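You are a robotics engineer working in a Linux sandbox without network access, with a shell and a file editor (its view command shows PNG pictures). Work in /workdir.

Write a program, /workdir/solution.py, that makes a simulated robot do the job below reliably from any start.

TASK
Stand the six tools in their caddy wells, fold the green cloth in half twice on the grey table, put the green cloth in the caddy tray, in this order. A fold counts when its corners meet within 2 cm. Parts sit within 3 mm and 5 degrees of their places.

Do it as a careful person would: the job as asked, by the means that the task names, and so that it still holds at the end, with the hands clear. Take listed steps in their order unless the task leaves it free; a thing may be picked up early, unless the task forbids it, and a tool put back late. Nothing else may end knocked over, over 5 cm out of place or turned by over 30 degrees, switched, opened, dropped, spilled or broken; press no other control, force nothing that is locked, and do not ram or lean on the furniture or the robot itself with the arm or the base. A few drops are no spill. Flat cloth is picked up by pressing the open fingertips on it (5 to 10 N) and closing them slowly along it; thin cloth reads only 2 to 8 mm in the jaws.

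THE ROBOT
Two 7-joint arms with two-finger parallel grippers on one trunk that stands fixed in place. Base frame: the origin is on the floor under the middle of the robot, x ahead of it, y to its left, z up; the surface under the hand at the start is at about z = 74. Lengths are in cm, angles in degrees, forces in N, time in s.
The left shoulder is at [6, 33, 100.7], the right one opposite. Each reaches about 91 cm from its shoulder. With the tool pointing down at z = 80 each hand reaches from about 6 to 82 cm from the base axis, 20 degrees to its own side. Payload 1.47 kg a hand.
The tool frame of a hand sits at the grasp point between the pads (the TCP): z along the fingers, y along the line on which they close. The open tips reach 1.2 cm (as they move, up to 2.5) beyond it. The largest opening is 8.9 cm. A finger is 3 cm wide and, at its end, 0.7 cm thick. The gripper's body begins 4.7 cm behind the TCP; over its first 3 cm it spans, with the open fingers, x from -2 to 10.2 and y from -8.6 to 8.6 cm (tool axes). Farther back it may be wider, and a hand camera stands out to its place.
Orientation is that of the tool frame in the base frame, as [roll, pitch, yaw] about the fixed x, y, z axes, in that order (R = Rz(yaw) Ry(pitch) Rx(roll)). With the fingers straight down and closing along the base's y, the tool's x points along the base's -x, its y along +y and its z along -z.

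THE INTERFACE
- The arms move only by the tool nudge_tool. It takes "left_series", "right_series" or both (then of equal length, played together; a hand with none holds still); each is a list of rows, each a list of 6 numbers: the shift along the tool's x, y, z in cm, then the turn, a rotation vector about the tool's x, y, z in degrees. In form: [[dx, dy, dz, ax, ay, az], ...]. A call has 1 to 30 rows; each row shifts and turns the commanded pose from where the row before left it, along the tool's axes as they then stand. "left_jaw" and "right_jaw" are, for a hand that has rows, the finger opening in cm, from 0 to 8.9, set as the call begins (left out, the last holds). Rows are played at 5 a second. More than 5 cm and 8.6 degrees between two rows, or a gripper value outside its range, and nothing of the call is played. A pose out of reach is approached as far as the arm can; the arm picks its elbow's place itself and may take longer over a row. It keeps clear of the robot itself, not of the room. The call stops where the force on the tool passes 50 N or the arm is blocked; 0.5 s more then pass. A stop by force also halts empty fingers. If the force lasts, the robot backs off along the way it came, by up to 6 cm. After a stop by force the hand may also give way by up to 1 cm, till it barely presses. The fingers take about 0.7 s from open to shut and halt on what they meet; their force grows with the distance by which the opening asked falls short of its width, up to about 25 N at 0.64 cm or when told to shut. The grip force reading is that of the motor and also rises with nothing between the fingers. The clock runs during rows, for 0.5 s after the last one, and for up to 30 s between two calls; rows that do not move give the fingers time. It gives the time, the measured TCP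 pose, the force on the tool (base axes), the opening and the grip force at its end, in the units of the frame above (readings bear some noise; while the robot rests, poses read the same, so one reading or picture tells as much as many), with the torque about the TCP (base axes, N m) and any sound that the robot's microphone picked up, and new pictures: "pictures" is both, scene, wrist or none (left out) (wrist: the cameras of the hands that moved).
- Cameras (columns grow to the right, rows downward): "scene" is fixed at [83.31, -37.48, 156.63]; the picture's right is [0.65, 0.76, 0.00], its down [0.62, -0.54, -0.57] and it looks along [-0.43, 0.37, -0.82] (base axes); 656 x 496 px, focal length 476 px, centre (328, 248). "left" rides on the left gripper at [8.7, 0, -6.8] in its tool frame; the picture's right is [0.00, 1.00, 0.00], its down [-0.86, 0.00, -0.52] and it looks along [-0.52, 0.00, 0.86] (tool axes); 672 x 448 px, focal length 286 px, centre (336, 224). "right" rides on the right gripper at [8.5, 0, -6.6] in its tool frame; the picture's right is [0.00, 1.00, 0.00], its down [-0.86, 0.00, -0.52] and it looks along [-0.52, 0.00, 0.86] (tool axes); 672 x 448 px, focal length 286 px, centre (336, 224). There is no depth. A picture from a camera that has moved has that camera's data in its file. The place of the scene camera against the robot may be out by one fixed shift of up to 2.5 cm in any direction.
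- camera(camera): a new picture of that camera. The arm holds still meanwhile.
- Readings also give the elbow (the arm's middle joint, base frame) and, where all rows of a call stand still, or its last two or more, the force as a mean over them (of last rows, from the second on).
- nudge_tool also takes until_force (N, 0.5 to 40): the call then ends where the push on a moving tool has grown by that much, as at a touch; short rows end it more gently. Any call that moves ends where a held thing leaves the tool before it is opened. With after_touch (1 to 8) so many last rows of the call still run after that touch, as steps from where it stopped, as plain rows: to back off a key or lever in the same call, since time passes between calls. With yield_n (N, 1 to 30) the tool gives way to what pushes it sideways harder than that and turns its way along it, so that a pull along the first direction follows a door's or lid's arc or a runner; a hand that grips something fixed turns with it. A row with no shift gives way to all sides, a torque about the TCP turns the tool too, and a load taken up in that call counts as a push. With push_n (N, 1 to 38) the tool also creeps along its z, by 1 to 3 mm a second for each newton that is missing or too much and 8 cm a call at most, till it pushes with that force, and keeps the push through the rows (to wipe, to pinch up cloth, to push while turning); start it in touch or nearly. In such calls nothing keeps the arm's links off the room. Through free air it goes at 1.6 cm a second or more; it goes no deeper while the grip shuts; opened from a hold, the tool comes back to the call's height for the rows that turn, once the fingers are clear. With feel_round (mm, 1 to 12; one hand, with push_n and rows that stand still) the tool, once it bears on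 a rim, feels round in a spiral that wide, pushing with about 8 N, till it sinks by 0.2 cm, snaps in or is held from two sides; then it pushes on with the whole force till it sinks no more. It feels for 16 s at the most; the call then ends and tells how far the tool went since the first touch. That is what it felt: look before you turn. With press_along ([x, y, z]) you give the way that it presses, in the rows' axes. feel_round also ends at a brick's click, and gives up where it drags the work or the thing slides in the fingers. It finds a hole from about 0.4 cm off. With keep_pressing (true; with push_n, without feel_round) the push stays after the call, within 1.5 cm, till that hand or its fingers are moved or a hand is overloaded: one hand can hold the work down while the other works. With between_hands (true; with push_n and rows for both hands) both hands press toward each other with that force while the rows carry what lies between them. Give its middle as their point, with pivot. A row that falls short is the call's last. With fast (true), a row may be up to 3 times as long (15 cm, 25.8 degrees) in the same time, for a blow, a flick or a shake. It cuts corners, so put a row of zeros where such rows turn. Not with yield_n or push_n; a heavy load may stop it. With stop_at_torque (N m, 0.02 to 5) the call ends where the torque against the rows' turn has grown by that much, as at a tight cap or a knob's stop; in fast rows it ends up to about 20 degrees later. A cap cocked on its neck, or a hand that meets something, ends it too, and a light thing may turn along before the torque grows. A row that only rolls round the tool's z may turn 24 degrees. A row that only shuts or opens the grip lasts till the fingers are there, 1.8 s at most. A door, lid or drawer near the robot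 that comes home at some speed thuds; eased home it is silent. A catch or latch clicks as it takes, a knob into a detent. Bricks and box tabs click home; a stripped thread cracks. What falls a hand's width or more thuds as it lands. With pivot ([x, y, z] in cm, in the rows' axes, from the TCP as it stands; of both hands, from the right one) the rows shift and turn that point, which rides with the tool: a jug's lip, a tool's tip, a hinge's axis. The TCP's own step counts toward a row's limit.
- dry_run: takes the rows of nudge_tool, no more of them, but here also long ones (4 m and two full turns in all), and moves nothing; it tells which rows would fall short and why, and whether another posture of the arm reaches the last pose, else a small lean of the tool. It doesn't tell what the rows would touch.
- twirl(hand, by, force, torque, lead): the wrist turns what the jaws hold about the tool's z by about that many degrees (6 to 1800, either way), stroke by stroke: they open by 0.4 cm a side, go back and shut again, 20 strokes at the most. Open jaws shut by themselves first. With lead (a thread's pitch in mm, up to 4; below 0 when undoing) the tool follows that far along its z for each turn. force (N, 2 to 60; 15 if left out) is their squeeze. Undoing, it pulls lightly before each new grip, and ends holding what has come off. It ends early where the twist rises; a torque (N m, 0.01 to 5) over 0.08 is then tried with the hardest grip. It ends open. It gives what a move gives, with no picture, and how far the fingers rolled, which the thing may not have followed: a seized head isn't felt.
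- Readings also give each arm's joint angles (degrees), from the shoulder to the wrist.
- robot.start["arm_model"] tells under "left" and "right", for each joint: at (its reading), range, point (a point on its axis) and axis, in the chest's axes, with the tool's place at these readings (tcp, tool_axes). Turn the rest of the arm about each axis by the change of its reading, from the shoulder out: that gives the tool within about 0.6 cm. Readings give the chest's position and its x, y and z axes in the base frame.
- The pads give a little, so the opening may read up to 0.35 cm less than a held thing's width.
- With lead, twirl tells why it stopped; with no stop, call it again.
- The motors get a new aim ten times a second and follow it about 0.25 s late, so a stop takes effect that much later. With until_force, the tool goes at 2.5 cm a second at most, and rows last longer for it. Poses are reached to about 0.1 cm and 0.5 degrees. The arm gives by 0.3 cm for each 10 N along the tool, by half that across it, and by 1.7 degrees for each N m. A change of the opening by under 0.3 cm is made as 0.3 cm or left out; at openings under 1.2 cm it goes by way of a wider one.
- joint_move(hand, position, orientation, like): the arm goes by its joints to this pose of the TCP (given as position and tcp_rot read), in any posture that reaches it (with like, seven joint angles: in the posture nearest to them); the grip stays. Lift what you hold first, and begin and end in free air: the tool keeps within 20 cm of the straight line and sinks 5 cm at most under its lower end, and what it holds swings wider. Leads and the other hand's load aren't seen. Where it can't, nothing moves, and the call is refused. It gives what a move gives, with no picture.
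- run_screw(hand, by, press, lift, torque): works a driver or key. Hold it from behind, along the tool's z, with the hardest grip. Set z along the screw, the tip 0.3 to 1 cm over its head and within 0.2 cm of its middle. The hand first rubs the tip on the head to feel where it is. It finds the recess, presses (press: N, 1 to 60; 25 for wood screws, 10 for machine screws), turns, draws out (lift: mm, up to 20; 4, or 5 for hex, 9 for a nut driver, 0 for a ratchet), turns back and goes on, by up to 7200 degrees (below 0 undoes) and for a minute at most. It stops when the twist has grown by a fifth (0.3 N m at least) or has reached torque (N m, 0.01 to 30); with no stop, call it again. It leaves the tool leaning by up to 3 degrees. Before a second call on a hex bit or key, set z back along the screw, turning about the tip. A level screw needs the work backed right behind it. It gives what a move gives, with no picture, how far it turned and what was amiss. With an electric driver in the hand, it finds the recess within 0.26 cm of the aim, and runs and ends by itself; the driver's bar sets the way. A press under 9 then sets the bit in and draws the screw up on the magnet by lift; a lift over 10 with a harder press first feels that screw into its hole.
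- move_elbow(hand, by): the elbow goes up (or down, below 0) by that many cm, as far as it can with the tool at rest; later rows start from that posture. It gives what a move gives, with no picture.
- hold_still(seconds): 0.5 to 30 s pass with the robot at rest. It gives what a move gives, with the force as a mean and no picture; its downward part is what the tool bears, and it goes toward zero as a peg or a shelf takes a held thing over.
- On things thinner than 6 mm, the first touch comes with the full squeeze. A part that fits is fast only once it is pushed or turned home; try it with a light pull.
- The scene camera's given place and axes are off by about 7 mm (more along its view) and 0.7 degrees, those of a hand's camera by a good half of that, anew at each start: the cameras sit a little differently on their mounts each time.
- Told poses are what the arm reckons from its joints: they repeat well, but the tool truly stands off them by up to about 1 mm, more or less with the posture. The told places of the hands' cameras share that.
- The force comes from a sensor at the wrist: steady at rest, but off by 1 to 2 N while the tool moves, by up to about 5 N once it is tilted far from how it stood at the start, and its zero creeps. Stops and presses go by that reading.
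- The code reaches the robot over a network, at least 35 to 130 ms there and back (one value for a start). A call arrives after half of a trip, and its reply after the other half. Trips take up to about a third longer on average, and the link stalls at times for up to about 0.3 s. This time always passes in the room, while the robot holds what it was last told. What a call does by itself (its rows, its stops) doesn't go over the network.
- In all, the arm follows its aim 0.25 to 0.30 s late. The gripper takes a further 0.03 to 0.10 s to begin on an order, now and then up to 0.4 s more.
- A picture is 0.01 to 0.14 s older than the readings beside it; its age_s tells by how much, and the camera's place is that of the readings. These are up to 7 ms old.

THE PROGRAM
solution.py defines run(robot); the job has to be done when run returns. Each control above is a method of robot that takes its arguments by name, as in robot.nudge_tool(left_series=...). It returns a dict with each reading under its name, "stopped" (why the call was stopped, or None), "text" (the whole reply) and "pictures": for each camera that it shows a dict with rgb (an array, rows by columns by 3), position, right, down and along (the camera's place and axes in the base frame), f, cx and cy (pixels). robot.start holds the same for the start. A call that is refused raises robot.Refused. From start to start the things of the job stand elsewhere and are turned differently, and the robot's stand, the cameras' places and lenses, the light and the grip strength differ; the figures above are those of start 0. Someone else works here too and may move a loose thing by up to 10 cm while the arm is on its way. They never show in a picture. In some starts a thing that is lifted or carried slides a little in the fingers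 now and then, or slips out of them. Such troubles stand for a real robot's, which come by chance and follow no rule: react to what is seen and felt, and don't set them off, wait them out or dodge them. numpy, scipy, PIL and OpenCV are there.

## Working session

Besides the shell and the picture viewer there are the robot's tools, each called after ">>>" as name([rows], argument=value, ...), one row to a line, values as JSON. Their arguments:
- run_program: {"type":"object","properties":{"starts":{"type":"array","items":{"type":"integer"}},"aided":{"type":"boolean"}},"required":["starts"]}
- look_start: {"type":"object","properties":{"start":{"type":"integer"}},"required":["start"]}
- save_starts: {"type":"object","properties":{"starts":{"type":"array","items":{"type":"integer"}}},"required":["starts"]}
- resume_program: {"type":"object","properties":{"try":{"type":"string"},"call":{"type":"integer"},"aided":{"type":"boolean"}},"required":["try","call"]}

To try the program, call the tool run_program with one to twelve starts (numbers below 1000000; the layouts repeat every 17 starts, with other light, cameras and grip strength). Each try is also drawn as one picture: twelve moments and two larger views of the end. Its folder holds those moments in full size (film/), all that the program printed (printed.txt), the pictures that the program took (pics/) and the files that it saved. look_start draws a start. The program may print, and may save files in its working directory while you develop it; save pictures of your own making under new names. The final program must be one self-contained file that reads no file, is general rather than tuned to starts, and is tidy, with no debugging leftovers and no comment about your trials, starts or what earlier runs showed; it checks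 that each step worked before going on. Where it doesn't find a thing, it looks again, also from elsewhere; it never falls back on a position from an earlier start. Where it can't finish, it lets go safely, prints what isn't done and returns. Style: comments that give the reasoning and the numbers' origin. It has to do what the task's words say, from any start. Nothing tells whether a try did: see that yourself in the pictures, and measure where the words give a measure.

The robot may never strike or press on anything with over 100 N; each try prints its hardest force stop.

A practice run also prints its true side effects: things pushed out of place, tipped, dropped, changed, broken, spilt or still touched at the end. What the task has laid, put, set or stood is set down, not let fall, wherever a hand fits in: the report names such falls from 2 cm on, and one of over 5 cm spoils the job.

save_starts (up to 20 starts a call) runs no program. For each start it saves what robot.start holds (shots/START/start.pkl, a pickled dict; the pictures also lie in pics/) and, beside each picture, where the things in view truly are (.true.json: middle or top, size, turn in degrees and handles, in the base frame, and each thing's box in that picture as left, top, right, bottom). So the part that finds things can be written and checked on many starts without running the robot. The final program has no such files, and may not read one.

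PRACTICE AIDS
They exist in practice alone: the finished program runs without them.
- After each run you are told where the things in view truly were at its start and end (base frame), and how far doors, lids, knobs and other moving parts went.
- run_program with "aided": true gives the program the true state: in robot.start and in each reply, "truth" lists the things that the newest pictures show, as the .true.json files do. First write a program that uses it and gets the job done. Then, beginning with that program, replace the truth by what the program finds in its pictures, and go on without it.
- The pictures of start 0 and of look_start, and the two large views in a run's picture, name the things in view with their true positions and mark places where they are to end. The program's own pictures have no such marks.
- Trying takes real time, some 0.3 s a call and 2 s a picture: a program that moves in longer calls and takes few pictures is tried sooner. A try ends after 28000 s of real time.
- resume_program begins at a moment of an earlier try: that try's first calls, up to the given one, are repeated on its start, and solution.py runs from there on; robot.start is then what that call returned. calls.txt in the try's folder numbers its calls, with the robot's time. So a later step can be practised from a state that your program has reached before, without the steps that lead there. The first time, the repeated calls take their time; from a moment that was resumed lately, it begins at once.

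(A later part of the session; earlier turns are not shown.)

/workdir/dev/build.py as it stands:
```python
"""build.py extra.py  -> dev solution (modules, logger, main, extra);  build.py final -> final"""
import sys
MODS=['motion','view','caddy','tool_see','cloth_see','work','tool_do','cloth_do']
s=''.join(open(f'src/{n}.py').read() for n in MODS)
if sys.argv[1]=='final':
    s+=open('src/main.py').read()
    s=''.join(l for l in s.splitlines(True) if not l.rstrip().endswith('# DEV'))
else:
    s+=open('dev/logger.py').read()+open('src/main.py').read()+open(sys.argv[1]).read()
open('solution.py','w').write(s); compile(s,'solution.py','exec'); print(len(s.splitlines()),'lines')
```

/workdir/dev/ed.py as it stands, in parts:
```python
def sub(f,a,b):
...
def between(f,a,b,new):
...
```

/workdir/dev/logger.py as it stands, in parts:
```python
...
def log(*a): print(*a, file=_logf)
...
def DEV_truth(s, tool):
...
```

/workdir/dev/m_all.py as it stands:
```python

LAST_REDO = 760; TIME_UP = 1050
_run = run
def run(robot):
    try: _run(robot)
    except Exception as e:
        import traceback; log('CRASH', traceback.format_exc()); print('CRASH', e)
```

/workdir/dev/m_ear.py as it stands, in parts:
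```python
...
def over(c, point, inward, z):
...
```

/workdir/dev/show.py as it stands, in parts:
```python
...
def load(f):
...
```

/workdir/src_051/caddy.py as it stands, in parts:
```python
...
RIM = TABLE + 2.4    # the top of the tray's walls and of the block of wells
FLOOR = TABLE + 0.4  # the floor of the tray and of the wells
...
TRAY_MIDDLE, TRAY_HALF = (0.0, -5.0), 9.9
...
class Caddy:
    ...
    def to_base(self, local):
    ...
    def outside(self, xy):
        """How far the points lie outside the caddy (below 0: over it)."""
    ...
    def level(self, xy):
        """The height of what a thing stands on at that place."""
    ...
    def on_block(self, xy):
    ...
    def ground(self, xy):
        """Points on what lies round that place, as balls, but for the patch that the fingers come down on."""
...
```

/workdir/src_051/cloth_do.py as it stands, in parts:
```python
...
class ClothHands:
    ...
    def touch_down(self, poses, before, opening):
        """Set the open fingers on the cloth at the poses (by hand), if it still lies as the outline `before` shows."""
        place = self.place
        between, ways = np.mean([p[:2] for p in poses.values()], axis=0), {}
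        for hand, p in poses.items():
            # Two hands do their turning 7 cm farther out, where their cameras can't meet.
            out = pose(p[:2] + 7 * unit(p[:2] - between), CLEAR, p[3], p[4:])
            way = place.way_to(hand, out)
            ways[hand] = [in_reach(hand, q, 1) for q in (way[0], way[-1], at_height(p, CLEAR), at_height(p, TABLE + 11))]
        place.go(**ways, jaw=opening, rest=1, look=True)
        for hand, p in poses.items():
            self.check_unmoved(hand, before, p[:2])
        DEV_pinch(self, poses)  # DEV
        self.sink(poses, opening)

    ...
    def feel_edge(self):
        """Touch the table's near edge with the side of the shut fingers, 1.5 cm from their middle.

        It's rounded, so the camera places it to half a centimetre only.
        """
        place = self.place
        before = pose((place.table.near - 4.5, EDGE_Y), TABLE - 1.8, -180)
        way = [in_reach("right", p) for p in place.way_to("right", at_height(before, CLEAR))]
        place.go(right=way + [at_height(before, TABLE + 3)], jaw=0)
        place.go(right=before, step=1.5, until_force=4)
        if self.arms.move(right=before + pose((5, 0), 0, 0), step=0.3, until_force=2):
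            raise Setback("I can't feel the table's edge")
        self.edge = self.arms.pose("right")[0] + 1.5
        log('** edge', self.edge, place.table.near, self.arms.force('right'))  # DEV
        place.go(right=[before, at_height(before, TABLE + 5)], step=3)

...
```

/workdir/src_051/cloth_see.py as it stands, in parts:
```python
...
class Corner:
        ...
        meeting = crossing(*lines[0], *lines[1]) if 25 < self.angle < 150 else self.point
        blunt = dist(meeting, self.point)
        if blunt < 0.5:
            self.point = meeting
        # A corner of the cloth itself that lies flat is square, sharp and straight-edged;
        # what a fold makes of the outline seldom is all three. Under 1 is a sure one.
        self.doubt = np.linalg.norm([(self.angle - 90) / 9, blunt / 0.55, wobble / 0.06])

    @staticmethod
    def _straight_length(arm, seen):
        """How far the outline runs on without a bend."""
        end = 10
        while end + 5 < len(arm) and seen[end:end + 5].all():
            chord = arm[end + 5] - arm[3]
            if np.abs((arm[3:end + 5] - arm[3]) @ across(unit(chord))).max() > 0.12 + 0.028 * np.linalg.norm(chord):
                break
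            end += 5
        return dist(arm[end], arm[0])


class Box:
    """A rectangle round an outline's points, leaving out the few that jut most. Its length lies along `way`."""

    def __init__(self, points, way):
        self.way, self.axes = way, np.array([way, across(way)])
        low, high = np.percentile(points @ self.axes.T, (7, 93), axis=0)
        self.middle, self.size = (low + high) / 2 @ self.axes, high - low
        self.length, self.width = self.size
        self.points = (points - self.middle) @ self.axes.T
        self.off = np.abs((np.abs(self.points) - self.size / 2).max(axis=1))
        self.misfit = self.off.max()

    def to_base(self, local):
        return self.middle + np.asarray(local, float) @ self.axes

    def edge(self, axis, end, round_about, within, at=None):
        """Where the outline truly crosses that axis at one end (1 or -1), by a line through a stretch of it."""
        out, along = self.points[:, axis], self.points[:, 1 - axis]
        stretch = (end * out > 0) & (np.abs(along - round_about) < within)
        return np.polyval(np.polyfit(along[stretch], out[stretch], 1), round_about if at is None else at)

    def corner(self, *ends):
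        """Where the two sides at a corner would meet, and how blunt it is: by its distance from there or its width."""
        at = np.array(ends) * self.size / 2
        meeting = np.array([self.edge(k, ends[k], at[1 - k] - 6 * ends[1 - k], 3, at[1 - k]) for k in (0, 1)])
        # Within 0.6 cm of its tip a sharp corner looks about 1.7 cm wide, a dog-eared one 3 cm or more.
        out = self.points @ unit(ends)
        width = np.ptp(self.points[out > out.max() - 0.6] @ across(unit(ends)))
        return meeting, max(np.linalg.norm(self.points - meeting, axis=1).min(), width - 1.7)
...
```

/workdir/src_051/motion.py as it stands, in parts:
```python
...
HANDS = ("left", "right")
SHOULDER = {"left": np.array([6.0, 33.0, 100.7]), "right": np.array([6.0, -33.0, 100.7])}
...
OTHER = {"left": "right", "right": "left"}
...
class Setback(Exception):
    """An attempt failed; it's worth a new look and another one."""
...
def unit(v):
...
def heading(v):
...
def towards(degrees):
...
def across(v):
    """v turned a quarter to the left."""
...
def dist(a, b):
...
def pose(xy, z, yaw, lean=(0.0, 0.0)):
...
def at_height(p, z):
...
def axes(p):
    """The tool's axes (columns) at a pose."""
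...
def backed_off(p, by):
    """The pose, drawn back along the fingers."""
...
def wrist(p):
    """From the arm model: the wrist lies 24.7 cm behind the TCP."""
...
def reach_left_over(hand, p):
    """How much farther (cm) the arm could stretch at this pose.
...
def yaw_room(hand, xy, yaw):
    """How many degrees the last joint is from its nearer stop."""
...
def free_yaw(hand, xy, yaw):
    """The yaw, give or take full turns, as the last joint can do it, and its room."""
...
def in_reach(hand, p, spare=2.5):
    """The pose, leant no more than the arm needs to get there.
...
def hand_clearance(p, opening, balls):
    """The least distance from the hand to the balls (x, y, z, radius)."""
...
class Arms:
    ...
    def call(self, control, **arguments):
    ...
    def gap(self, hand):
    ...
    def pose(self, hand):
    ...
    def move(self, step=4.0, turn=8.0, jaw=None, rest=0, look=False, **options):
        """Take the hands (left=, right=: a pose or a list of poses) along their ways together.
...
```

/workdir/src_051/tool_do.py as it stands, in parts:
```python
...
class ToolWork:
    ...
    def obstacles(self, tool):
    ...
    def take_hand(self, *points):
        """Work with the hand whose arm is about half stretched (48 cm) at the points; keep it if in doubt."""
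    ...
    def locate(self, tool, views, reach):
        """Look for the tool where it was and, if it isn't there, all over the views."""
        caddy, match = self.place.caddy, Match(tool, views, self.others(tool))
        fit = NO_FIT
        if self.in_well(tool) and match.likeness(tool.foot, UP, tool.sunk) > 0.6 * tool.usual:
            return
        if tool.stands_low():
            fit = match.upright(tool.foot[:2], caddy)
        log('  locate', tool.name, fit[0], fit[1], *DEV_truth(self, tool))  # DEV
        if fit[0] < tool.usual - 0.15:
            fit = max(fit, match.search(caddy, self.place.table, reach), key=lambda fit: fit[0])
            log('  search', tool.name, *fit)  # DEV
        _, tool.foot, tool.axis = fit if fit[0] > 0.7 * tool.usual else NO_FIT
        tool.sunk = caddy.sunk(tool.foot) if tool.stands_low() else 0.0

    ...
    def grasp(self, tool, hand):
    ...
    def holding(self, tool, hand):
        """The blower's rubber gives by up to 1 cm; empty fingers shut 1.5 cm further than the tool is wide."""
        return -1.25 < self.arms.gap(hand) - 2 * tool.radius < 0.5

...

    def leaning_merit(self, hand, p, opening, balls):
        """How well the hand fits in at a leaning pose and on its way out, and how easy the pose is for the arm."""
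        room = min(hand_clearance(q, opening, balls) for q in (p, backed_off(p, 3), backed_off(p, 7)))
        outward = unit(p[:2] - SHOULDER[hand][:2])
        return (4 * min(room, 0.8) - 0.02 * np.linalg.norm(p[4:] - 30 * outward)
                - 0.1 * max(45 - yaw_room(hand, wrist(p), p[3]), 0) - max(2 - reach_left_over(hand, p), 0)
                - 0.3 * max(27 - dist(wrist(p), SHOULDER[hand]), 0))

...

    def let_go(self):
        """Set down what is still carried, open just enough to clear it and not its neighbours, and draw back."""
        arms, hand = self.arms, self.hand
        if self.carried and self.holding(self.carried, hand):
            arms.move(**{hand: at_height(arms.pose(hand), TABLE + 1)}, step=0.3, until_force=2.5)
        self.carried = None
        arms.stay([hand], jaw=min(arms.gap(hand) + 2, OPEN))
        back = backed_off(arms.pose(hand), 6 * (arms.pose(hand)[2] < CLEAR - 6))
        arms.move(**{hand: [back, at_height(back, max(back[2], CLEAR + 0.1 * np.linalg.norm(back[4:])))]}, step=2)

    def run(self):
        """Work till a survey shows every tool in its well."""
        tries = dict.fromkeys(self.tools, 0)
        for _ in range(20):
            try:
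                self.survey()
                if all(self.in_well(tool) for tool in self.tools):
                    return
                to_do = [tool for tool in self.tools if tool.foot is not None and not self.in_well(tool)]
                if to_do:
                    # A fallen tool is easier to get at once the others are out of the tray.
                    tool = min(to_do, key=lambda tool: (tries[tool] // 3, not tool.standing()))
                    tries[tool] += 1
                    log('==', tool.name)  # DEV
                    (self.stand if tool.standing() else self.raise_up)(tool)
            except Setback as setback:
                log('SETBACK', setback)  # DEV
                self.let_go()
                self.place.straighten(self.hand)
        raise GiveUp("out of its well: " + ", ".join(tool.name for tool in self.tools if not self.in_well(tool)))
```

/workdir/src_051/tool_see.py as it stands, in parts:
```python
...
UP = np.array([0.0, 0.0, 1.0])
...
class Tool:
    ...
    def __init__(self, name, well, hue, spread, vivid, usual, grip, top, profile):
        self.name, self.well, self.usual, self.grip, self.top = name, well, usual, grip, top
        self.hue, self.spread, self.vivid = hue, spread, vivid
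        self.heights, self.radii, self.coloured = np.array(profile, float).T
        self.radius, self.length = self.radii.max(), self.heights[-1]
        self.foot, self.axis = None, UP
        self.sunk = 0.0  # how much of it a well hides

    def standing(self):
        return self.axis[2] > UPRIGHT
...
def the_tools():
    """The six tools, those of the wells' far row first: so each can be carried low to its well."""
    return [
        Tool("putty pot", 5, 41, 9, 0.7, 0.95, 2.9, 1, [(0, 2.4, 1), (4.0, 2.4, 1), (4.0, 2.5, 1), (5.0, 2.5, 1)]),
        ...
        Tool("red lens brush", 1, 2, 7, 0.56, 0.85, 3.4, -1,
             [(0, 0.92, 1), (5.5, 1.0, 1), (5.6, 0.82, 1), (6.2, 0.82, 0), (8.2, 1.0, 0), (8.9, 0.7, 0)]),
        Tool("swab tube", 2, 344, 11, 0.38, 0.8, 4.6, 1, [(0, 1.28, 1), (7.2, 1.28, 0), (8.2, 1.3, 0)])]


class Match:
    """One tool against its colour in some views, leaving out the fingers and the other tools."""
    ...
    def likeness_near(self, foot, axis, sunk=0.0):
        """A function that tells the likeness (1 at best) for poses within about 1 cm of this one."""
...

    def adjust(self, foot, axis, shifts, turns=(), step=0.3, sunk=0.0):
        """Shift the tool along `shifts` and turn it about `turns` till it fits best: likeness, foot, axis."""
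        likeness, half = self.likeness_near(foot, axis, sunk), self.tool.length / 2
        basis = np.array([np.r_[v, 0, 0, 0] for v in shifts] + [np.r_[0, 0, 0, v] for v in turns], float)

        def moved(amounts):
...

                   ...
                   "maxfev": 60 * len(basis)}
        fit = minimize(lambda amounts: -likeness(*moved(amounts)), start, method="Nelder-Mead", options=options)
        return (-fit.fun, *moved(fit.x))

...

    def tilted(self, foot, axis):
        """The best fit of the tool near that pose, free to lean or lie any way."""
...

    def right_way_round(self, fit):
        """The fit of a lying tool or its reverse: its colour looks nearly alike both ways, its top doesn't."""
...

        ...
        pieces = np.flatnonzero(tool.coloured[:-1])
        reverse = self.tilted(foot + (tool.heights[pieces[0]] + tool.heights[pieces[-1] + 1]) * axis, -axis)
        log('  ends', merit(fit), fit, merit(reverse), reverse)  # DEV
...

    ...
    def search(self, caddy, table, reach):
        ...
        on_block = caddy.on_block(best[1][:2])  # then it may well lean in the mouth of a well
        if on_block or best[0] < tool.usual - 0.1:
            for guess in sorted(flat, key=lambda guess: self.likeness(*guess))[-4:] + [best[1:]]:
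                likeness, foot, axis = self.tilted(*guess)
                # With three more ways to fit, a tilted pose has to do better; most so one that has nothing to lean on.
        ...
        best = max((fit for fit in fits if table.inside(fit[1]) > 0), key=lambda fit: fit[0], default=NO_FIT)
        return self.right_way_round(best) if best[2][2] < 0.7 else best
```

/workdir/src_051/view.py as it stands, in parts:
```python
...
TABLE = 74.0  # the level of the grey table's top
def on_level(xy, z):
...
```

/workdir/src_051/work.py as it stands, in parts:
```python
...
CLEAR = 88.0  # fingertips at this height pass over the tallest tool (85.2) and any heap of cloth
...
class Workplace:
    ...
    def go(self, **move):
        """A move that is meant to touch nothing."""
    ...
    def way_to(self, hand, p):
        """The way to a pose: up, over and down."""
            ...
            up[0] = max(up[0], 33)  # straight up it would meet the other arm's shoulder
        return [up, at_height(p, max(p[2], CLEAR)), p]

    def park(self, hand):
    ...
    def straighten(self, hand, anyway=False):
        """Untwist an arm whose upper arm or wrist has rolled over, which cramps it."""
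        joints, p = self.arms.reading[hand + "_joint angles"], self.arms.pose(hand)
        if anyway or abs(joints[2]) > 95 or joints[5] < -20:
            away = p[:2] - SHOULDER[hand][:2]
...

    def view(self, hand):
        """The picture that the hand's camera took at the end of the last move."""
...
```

```bash
cd /workdir && python3 - <<'E'
import sys; sys.path.insert(0,'dev')
from ed import *
f='src/tool_see.py'
sub(f,'''    def adjust(self, foot, axis, shifts, turns=(), step=0.3, sunk=0.0):
        """Shift the tool along `shifts` and turn it about `turns` till it fits best: likeness, foot, axis."""
        likeness, half = self.likeness_near(foot, axis, sunk), self.tool.length / 2
''','''    def adjust(self, foot, axis, shifts, turns=(), step=0.3, sunk=0.0, fault=lambda foot, axis: 0.0):
        """Shift the tool along `shifts` and turn it about `turns` till it fits best: likeness, foot, axis."""
        likeness, half = self.likeness_near(foot, axis, sunk), self.tool.length / 2
''')
sub(f,'''        fit = minimize(lambda amounts: -likeness(*moved(amounts)), start, method="Nelder-Mead", options=options)
''','''        fit = minimize(lambda amounts: fault(*moved(amounts)) - likeness(*moved(amounts)), start,
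                       method="Nelder-Mead", options=options)
''')
between(f,'    def tilted(self, foot, axis):','    def right_way_round','''    def tilted(self, foot, axis, caddy):
        """The best fit of the tool near that pose, free to lean or lie any way with its lowest point on the ground."""
        def afloat(foot, axis):
            middles = foot + np.outer(self.tool.heights, axis)
            lowest = np.argmin(lows := middles[:, 2] - self.tool.radii * np.linalg.norm(axis[:2]))
            return 0.1 * abs(lows[lowest] - caddy.level(middles[lowest, :2])) * (not caddy.on_block(middles[lowest, :2]))

        for step in (1.0, 0.3):
            side = unit(np.cross(UP, axis + (0.01, 0, 0)))
            likeness, foot, axis = self.adjust(foot, axis, np.eye(3), (side, np.cross(side, axis)), step, fault=afloat)
        return likeness, foot, axis

''')
sub(f,'def right_way_round(self, fit):','def right_way_round(self, fit, caddy):')
sub(f,'''tool.heights[pieces[-1] + 1]) * axis, -axis)''','''tool.heights[pieces[-1] + 1]) * axis, -axis, caddy)''')
sub(f,'self.tilted(*guess)','self.tilted(*guess, caddy)')
sub(f,'self.right_way_round(best) if','self.right_way_round(best, caddy) if')
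sub(f,'''        if on_block or best[0] < tool.usual - 0.1:''','''        if on_block or tool.doubted or best[0] < tool.usual - 0.1:''')
sub(f,'''        self.sunk = 0.0  # how much of it a well hides
''','''        self.sunk = 0.0       # how much of it a well hides
        self.doubted = False  # whether the last try to take it failed
''')
sub(f,'''[(0, 0.92, 1), (5.5, 1.0, 1), (5.6, 0.82, 1), (6.2, 0.82, 0), (8.2, 1.0, 0), (8.9, 0.7, 0)]''','''[(0, 0.92, 1), (5.5, 1.0, 1), (5.7, 0.82, 0), (6.2, 0.82, 0), (8.2, 1.0, 0), (8.9, 0.7, 0)]''')
E
sed -i "s/^profs=.*/profs={'mid':None}/" dev/t_brush.py; python3 dev/t_brush.py; python3 dev/t_search.py '051_start*' 1,3 | cut -c1-200
```

```text
runs/051_start1 1 mid 0.88 [0.03 0.42 0.26] 70 75
runs/051_start1 2 mid 0.86 [-0.03  0.23  0.04] 74 75
runs/051_start2 1 mid 0.87 [-0.37  0.3   0.13] 72 74
runs/051_start2 2 mid 0.85 [-0.16  0.24  0.08] 73 74
mid 0.8356115966776474 0.7420354315595341 [0.08 0.13]
051_start0 1 [22, 23] 1.2s bottle l-0.01 e[-0.04  0.02  0.07] tilt 94/90
051_start0 3 [45, 46] 2.3s bottle l-0.03 e[-0.16  0.15  0.17] tilt 86/90
051_start1 1 [25, 26] 1.3s  brush l0.03 e[0.03 0.42 0.26] tilt 70/75
051_start1 3 [47, 48] 2.0s  brush l-0.00 e[-0.03  0.33  0.11] tilt 73/75
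051_start13 1 [22, 23] 1.3s b tube l0.07 e[0.06 0.08 0.27] tilt 86/90
051_start13 3 [44, 45] 2.4s b tube l0.07 e[ 0.01 -0.03  0.38] tilt 84/90
051_start15 1 [29, 30] 0.7s 
051_start15 3 [52, 53] 1.5s 
051_start2 1 [22, 23] 1.5s  brush l0.02 e[-0.39  0.31  0.08] tilt 73/74
051_start2 3 [45, 46] 2.2s ty pot l-0.17 e[ 0.05 -0.08  0.  ] tilt 0/0;  brush l-0.00 e[-0.06  0.11 -0.09] tilt 75/74
051_start3 1 [22, 23] 1.5s bottle l0.03 e[-0.   -0.07  0.11] tilt 87/90; b tube l0.07 e[-0.09 -0.15  0.1 ] tilt 91/90
051_start3 3 [45, 46] 2.5s bottle l0.04 e[ 0.03 -0.1   0.08] tilt 88/90; b tube l0.07 e[-0.06 -0.14  0.13] tilt 92/90
051_start4 1 [22, 23] 1.3s  spray l-0.19 e[ 1.92 -4.01  0.2 ] tilt 96/90
051_start4 3 [44, 45] 2.3s  spray l-0.10 e[-0.08  0.36  0.03] tilt 90/90; bottle l-0.11 e[-0.04  0.2   0.05] tilt 0/0
051_start6 1 [22, 23] 1.4s  spray l-0.06 e[ 0.02 -0.01  0.04] tilt 80/80
051_start6 3 [44, 45] 2.2s  spray l-0.06 e[0.1  0.06 0.09] tilt 80/80
051_start7 1 [22, 23] 1.2s bottle l0.04 e[ 0.03 -0.    0.03] tilt 92/90
051_start7 3 [47, 48] 2.1s bottle l0.04 e[-0.05 -0.08  0.05] tilt 93/90
051_start8 1 [22, 23] 0.8s 
051_start8 3 [44, 45] 1.7s 
051_start9 1 [22, 23] 0.7s 
051_start9 3 [44, 45] 1.6s 
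```

```bash
cd /workdir && python3 - <<'E'
import sys; sys.path.insert(0,'dev')
from ed import *
f='src/tool_do.py'
sub(f,'''        if fit[0] < tool.usual - 0.15:
''','''        if tool.doubted or fit[0] < tool.usual - 0.15:
''')
sub(f,'''        return -1.25 < self.arms.gap(hand) - 2 * tool.radius < 0.5''','''        return -1.25 < self.arms.gap(hand) - 2 * tool.radius < 0.2''')
between(f,'    def leaning_merit','    def let_go','''    @staticmethod
    def leaning_merit(hand, p, opening, balls):
        """How good a leaning pose is for the hand and the arm, and the room round the hand there and on its way out."""
        way = [backed_off(p, by) for by in (0, 3, 7)]
        room = min(hand_clearance(q, opening, balls) for q in way)
        outward = unit(p[:2] - SHOULDER[hand][:2])
        return (4 * min(room, 0.8) - 0.02 * np.linalg.norm(p[4:] - 30 * outward)
                - 0.1 * max(45 - yaw_room(hand, wrist(p), p[3]), 0) - max(2 - reach_left_over(hand, way[-1]), 0)
                - 0.3 * max(27 - dist(wrist(p), SHOULDER[hand]), 0)), room

    def plan_raising(self, tool, opening):
        """A hand, its grip on the tilted tool and the pose in which it stands the tool in the tray, if there's room.

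        The fingers close across the tilt. The hand can't lean by more than about 65 degrees
        near the table, so the turn is shared out between the two poses.
        """
        caddy, others = self.place.caddy, self.obstacles(tool)
        top, tilt = unit(tool.axis[:2]), np.degrees(np.arccos(tool.axis[2]))
        spots = caddy.to_base(TRAY_MIDDLE + np.array(list(itertools.product((-6, 0, 6), repeat=2))))
        spots = [(spot, np.vstack([others, caddy.ground(spot)])) for spot in spots
                 if np.all(np.linalg.norm(others[:, :2] - spot, axis=1) > tool.radius + 1)]
        around, grips, plans = np.vstack([others, caddy.ground(tool.foot + tool.grip * tool.axis)]), [], []
        for hand, turn, rest, share in itertools.product(HANDS, (0, 180), (0, 25, 35, 45, 55, 65), (1, 0.7)):
            waist, lean = tool.foot + share * tool.grip * tool.axis, tilt - rest
            grip = backed_off(pose(waist, waist[2], free_yaw(hand, waist, heading(top) + turn)[0], -lean * top), -1)
            grip[2] = max(grip[2], caddy.level(grip[:2]) + 0.15 + 1.5 * np.sin(np.radians(abs(lean))))
            merit, room = self.leaning_merit(hand, grip, opening, around)
            if -10 < lean < 60 and room > 0.15:
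                grips.append((2 * merit + 3 * share, hand, turn, rest, grip))
        for merit, hand, turn, rest, grip in grips:
            foot = (tool.foot - grip[:3]) @ axes(grip)
            for (spot, balls), way in itertools.product(spots, towards(np.arange(0, 360, 30)).T):
                end = pose(spot, FLOOR, free_yaw(hand, spot, heading(way) + turn)[0], rest * way)
                end[:3] -= axes(end) @ foot
                plans.append((merit + self.leaning_merit(hand, end, opening, balls)[0], hand, grip, end))
        log('** raise', tool.name, tilt, *max(plans, key=lambda plan: plan[0], default=['none']), *DEV_truth(self, tool))  # DEV
        return max(plans, key=lambda plan: plan[0])[1:] if plans else None

    def reach_for(self, tool, hand, p, jaw):
        """Bring the hand over a pose at the tilted tool, and see that the tool is still there."""
        place = self.place
        place.go(**{hand: place.way_to(hand, in_reach(hand, at_height(p, CLEAR + 5)))}, jaw=jaw, rest=1, look=True)
        if Match(tool, [place.view(hand)], self.others(tool)).likeness(tool.foot, tool.axis) < 0.35:
            raise Setback("the " + tool.name + " isn't where it was")
        self.arms.call("move_elbow", hand=hand, by=40)  # a leaning hand would bring the forearm down on the table

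    def roll_clear(self, tool):
        """Roll a lying tool off the wall that it rests against, under the shut fingertips.

        They are 3 cm wide and go twice as far as the tool. They start behind its top, where the wall lets them.
        """
        arms, caddy = self.arms, self.place.caddy
        waist = tool.foot + 0.7 * tool.grip * tool.axis
        hand, way = self.take_hand(waist), across(unit(tool.axis[:2]))
        way *= np.sign(way @ (waist[:2] - caddy.to_base(TRAY_MIDDLE)) * caddy.outside(waist[:2]))
        top = waist[2] + tool.radius
        behind = 1.0 if top > RIM + 0.4 else tool.radius - 1.7
        yaws = [free_yaw(hand, waist, heading(way) + turn) for turn in (0, 180)]
        p = pose(waist[:2] - behind * way, top + 1.5, max(yaws, key=lambda yaw: yaw[1])[0])
        if hand_clearance(p, 0, self.obstacles(tool)) < 0.3:
            raise Setback("there's no room to get at the " + tool.name)
        self.reach_for(tool, hand, p, jaw=0)
        self.place.go(**{hand: p}, step=1.5, until_force=3)
        arms.move(**{hand: at_height(p, top - 0.5)}, step=0.2, until_force=1.5)
        arms.move(**{hand: arms.pose(hand) + pose(2 * (behind + 1.4) * way, 0, 0)}, step=0.3, rest=2)
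        self.place.go(**{hand: at_height(arms.pose(hand), CLEAR)}, step=1.5)

    def raise_up(self, tool):
        """Stand a tool that lies or leans back on its foot, in the tray."""
        place, arms, opening = self.place, self.arms, 2 * tool.radius + 1.1
        plan = self.plan_raising(tool, opening)
        if plan is None:
            self.roll_clear(tool)
            return
        self.hand, grip, end = plan
        hand, before = self.hand, backed_off(grip, 6)
        place.park(OTHER[hand])
        self.reach_for(tool, hand, before, opening)
        arms.move(**{hand: [before, grip]}, step=0.8, until_force=3)
        if dist(arms.pose(hand)[:3], grip[:3]) > 1:
            raise Setback("the hand doesn't get to the " + tool.name)
        self.grasp(tool, hand)
        lifted = backed_off(grip, 3 * tool.axis[2])
        place.go(**{hand: [lifted] + [in_reach(hand, at_height(p, CLEAR + 5)) for p in (lifted, end)]}, step=2)
        arms.call("move_elbow", hand=hand, by=40)
        place.go(**{hand: at_height(end, end[2] + 3)}, step=2)
        tool.foot, tool.axis = on_level(end[:2] - (axes(end) @ axes(grip).T @ (grip[:3] - tool.foot))[:2], FLOOR), UP
        self.let_go()

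''')
sub(f,'''        arms.move(**{hand: [back, at_height(back, max(back[2], CLEAR + 0.1 * np.linalg.norm(back[4:])))]}, step=2)''',
'''        up = at_height(back, max(back[2], CLEAR + 0.1 * np.linalg.norm(back[4:])))
        arms.move(**{hand: [in_reach(hand, back, 0.5), in_reach(hand, up, 1)]}, step=2)''')
sub(f,'''                    (self.stand if tool.standing() else self.raise_up)(tool)
''','''                    tool.doubted = True
                    (self.stand if tool.standing() else self.raise_up)(tool)
                    tool.doubted = False
''')
f='src/work.py'
sub(f,'''        return [up, at_height(p, max(p[2], CLEAR)), p]''','''        return [in_reach(hand, up, 1), in_reach(hand, at_height(p, max(p[2], CLEAR)), 1), p]''')
sub(f,'''        """Untwist an arm whose upper arm or wrist has rolled over, which cramps it."""''','''        """Free an arm that is stretched out, or cramped because its upper arm or wrist has rolled over."""''')
sub(f,'''        if anyway or abs(joints[2]) > 95 or joints[5] < -20:''','''        if anyway or abs(joints[2]) > 95 or joints[3] < 5 or joints[5] < -20:''')
f='src/cloth_do.py'
sub(f,'''            ways[hand] = [in_reach(hand, q, 1) for q in (way[0], way[-1], at_height(p, CLEAR), at_height(p, TABLE + 11))]''',
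'''            ways[hand] = [in_reach(hand, q, 1) for q in (way[0], out, at_height(p, CLEAR), at_height(p, TABLE + 11))]''')
sub(f,'''        way = [in_reach("right", p) for p in place.way_to("right", at_height(before, CLEAR))]
        place.go(right=way + [at_height(before, TABLE + 3)], jaw=0)''','''        way = place.way_to("right", in_reach("right", at_height(before, CLEAR)))
        place.go(right=way + [at_height(before, TABLE + 3)], jaw=0)''')
E
python3 dev/t_raise.py | cut -c1-200; grep -h -o "right_joint.*" runs/049_start114/printed.txt | head -1; python3 - <<'E'
import pickle,glob
import numpy as np
m=[]
for f in glob.glob('/workdir/runs/049_start11*/r*.pkl'):
    d=pickle.load(open(f,'rb')); m.append((d['left_joint angles'][3],d['right_joint angles'][3]))
m=np.array(m); print(np.sort(m[:,0])[:10],np.sort(m[:,1])[:10])
E
```

```text
** raise putty pot 90.0 11.1 right [  34.    17.    76.3 -130.7   35.9   41.7] [  37.3    9.4   76.5 -270.     0.    35. ]
   3.0s
** raise screen spray 90.0 9.8 left [ 43.6   1.3  75.2 185.9 -24.9  -2.6] [ 47.5 -11.4  78.4 150.   56.3 -32.5]
   2.8s
** raise air blower 90.0 8.2 right [  43.1   12.8   75.5 -141.6   19.6   15.5] [  35.6    5.1   78.1 -270.     0.    65. ]
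   2.2s
** raise lens fluid bottle 90.0 10.0 right [  52.4    7.8   75.2 -203.4  -22.9    9.9] [  54.9   11.1   76.7 -120.    32.5   56.3]
   2.9s
** raise red lens brush 90.0 7.0 right [ 45.    1.4  75.2 -51.3 -15.6  19.5] [35.3  6.7 77.4 30.  56.3 32.5]
   1.6s
** raise swab tube 90.0 10.4 left [ 35.1  -1.8  75.6  63.2 -20.3 -40.2] [ 29.1  -5.   78.3 -30.   39.  -22.5]
   3.3s
** raise putty pot 90.0 10.8 left [ 53.8  12.8  76.  287.9   7.7 -23.8] [ 53.9   5.5  76.9 120.   32.5 -56.3]
   3.0s
** raise screen spray 90.0 10.1 left [ 47.6  13.8  75.2 224.7 -17.8 -17.6] [ 56.4  18.7  78.4 150.   56.3 -32.5]
   2.9s
** raise air blower 90.0 none
   0.2s
** raise lens fluid bottle 90.0 9.8 left [ 41.6   4.2  75.2 173.1 -24.8   3. ] [ 49.6   1.7  76.7 150.   56.3 -32.5]
   2.8s
** raise red lens brush 90.0 11.4 right [  35.5    7.    75.6 -112.2   17.    41.7] [30.6  9.6 77.1 30.  39.  22.5]
   2.8s
** raise swab tube 90.0 11.0 right [  47.8   11.7   75.6 -100.3    8.    44.3] [  44.9   16.9   78.3 -270.     0.    45. ]
   2.8s
** raise putty pot 90.0 2.2 left [ 45.3   3.8  76.  174.9  24.9  -2.2] [37.1 -1.3 76.   0.  65.   0. ]
   0.5s
** raise screen spray 90.0 11.1 left [ 44.4   9.5  75.6 128.8  28.2 -35.1] [ 46.9   1.   78.1 270.   -0.  -45. ]
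   2.7s
** raise air blower 90.0 11.1 right [  45.5   19.7   75.7 -146.1   37.3   25.1] [49.3 19.  77.8  0.  45.   0. ]
   2.9s
** raise lens fluid bottle 90.0 7.1 right [ 39.3  21.2  75.2 -39.5 -19.3  15.9] [34.5 14.6 76.7 30.  56.3 32.5]
   0.9s
** raise red lens brush 90.0 9.1 left [ 40.   10.9  75.2 210.2 -21.6 -12.6] [ 50.7  16.6  76.4 180.   65.    0. ]
   2.7s
[44.4 44.9 45.2 47.3 48.5 48.7 52.9 58.4 62.2 64.7] [54.6 67.8 69.1 75.9 76.2 77.7 79.1 82.8 85.5 87. ]
```

```bash
cd /workdir && python3 - <<'E'
import pickle
for s,n in ((11,22),(11,25),(11,40)):
    try: d=pickle.load(open(f'/workdir/runs/051_start{s}/r{n:03d}.pkl','rb')); print(d['left_joint angles'])
    except Exception as e: print(e)
E
python3 dev/build.py dev/m_all.py; python3 -m pyflakes solution.py 2>/dev/null | head; python3 dev/mock.py '049_start11[48]' 2>&1 | tail -12 | cut -c1-200
```

```text
[23.5, 80.5, 0.7, -3.3, 0.3, 139.5, 4.9]
[23.7, 77.7, 0.5, -3.3, 0.2, 141.3, 6.1]
[23.6, 77.2, 0.5, -3.4, 0.2, 141.4, 7.2]
2293 lines
049_start114 83 f0 > 0 35s; 049_start114 110 f0 > 0 36s; 049_start114 129 f0 > 1 25s; 049_start114 149 f1 > 0 36s; 049_start114 160 f1 > 2 20s; 049_start114 172 f2 > 2 15s; 049_start114 179 f2 > 2 42s
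049_start118 85 f0 > 0 34s; 049_start118 105 f0 > 0 12s; 049_start118 112 f0 > 0 36s; 049_start118 131 f0 > 0 35s; 049_start118 150 f0 > 0 13s; 049_start118 169 f0 > 0 14s; 049_start118 188 f0 > 0 13s
```

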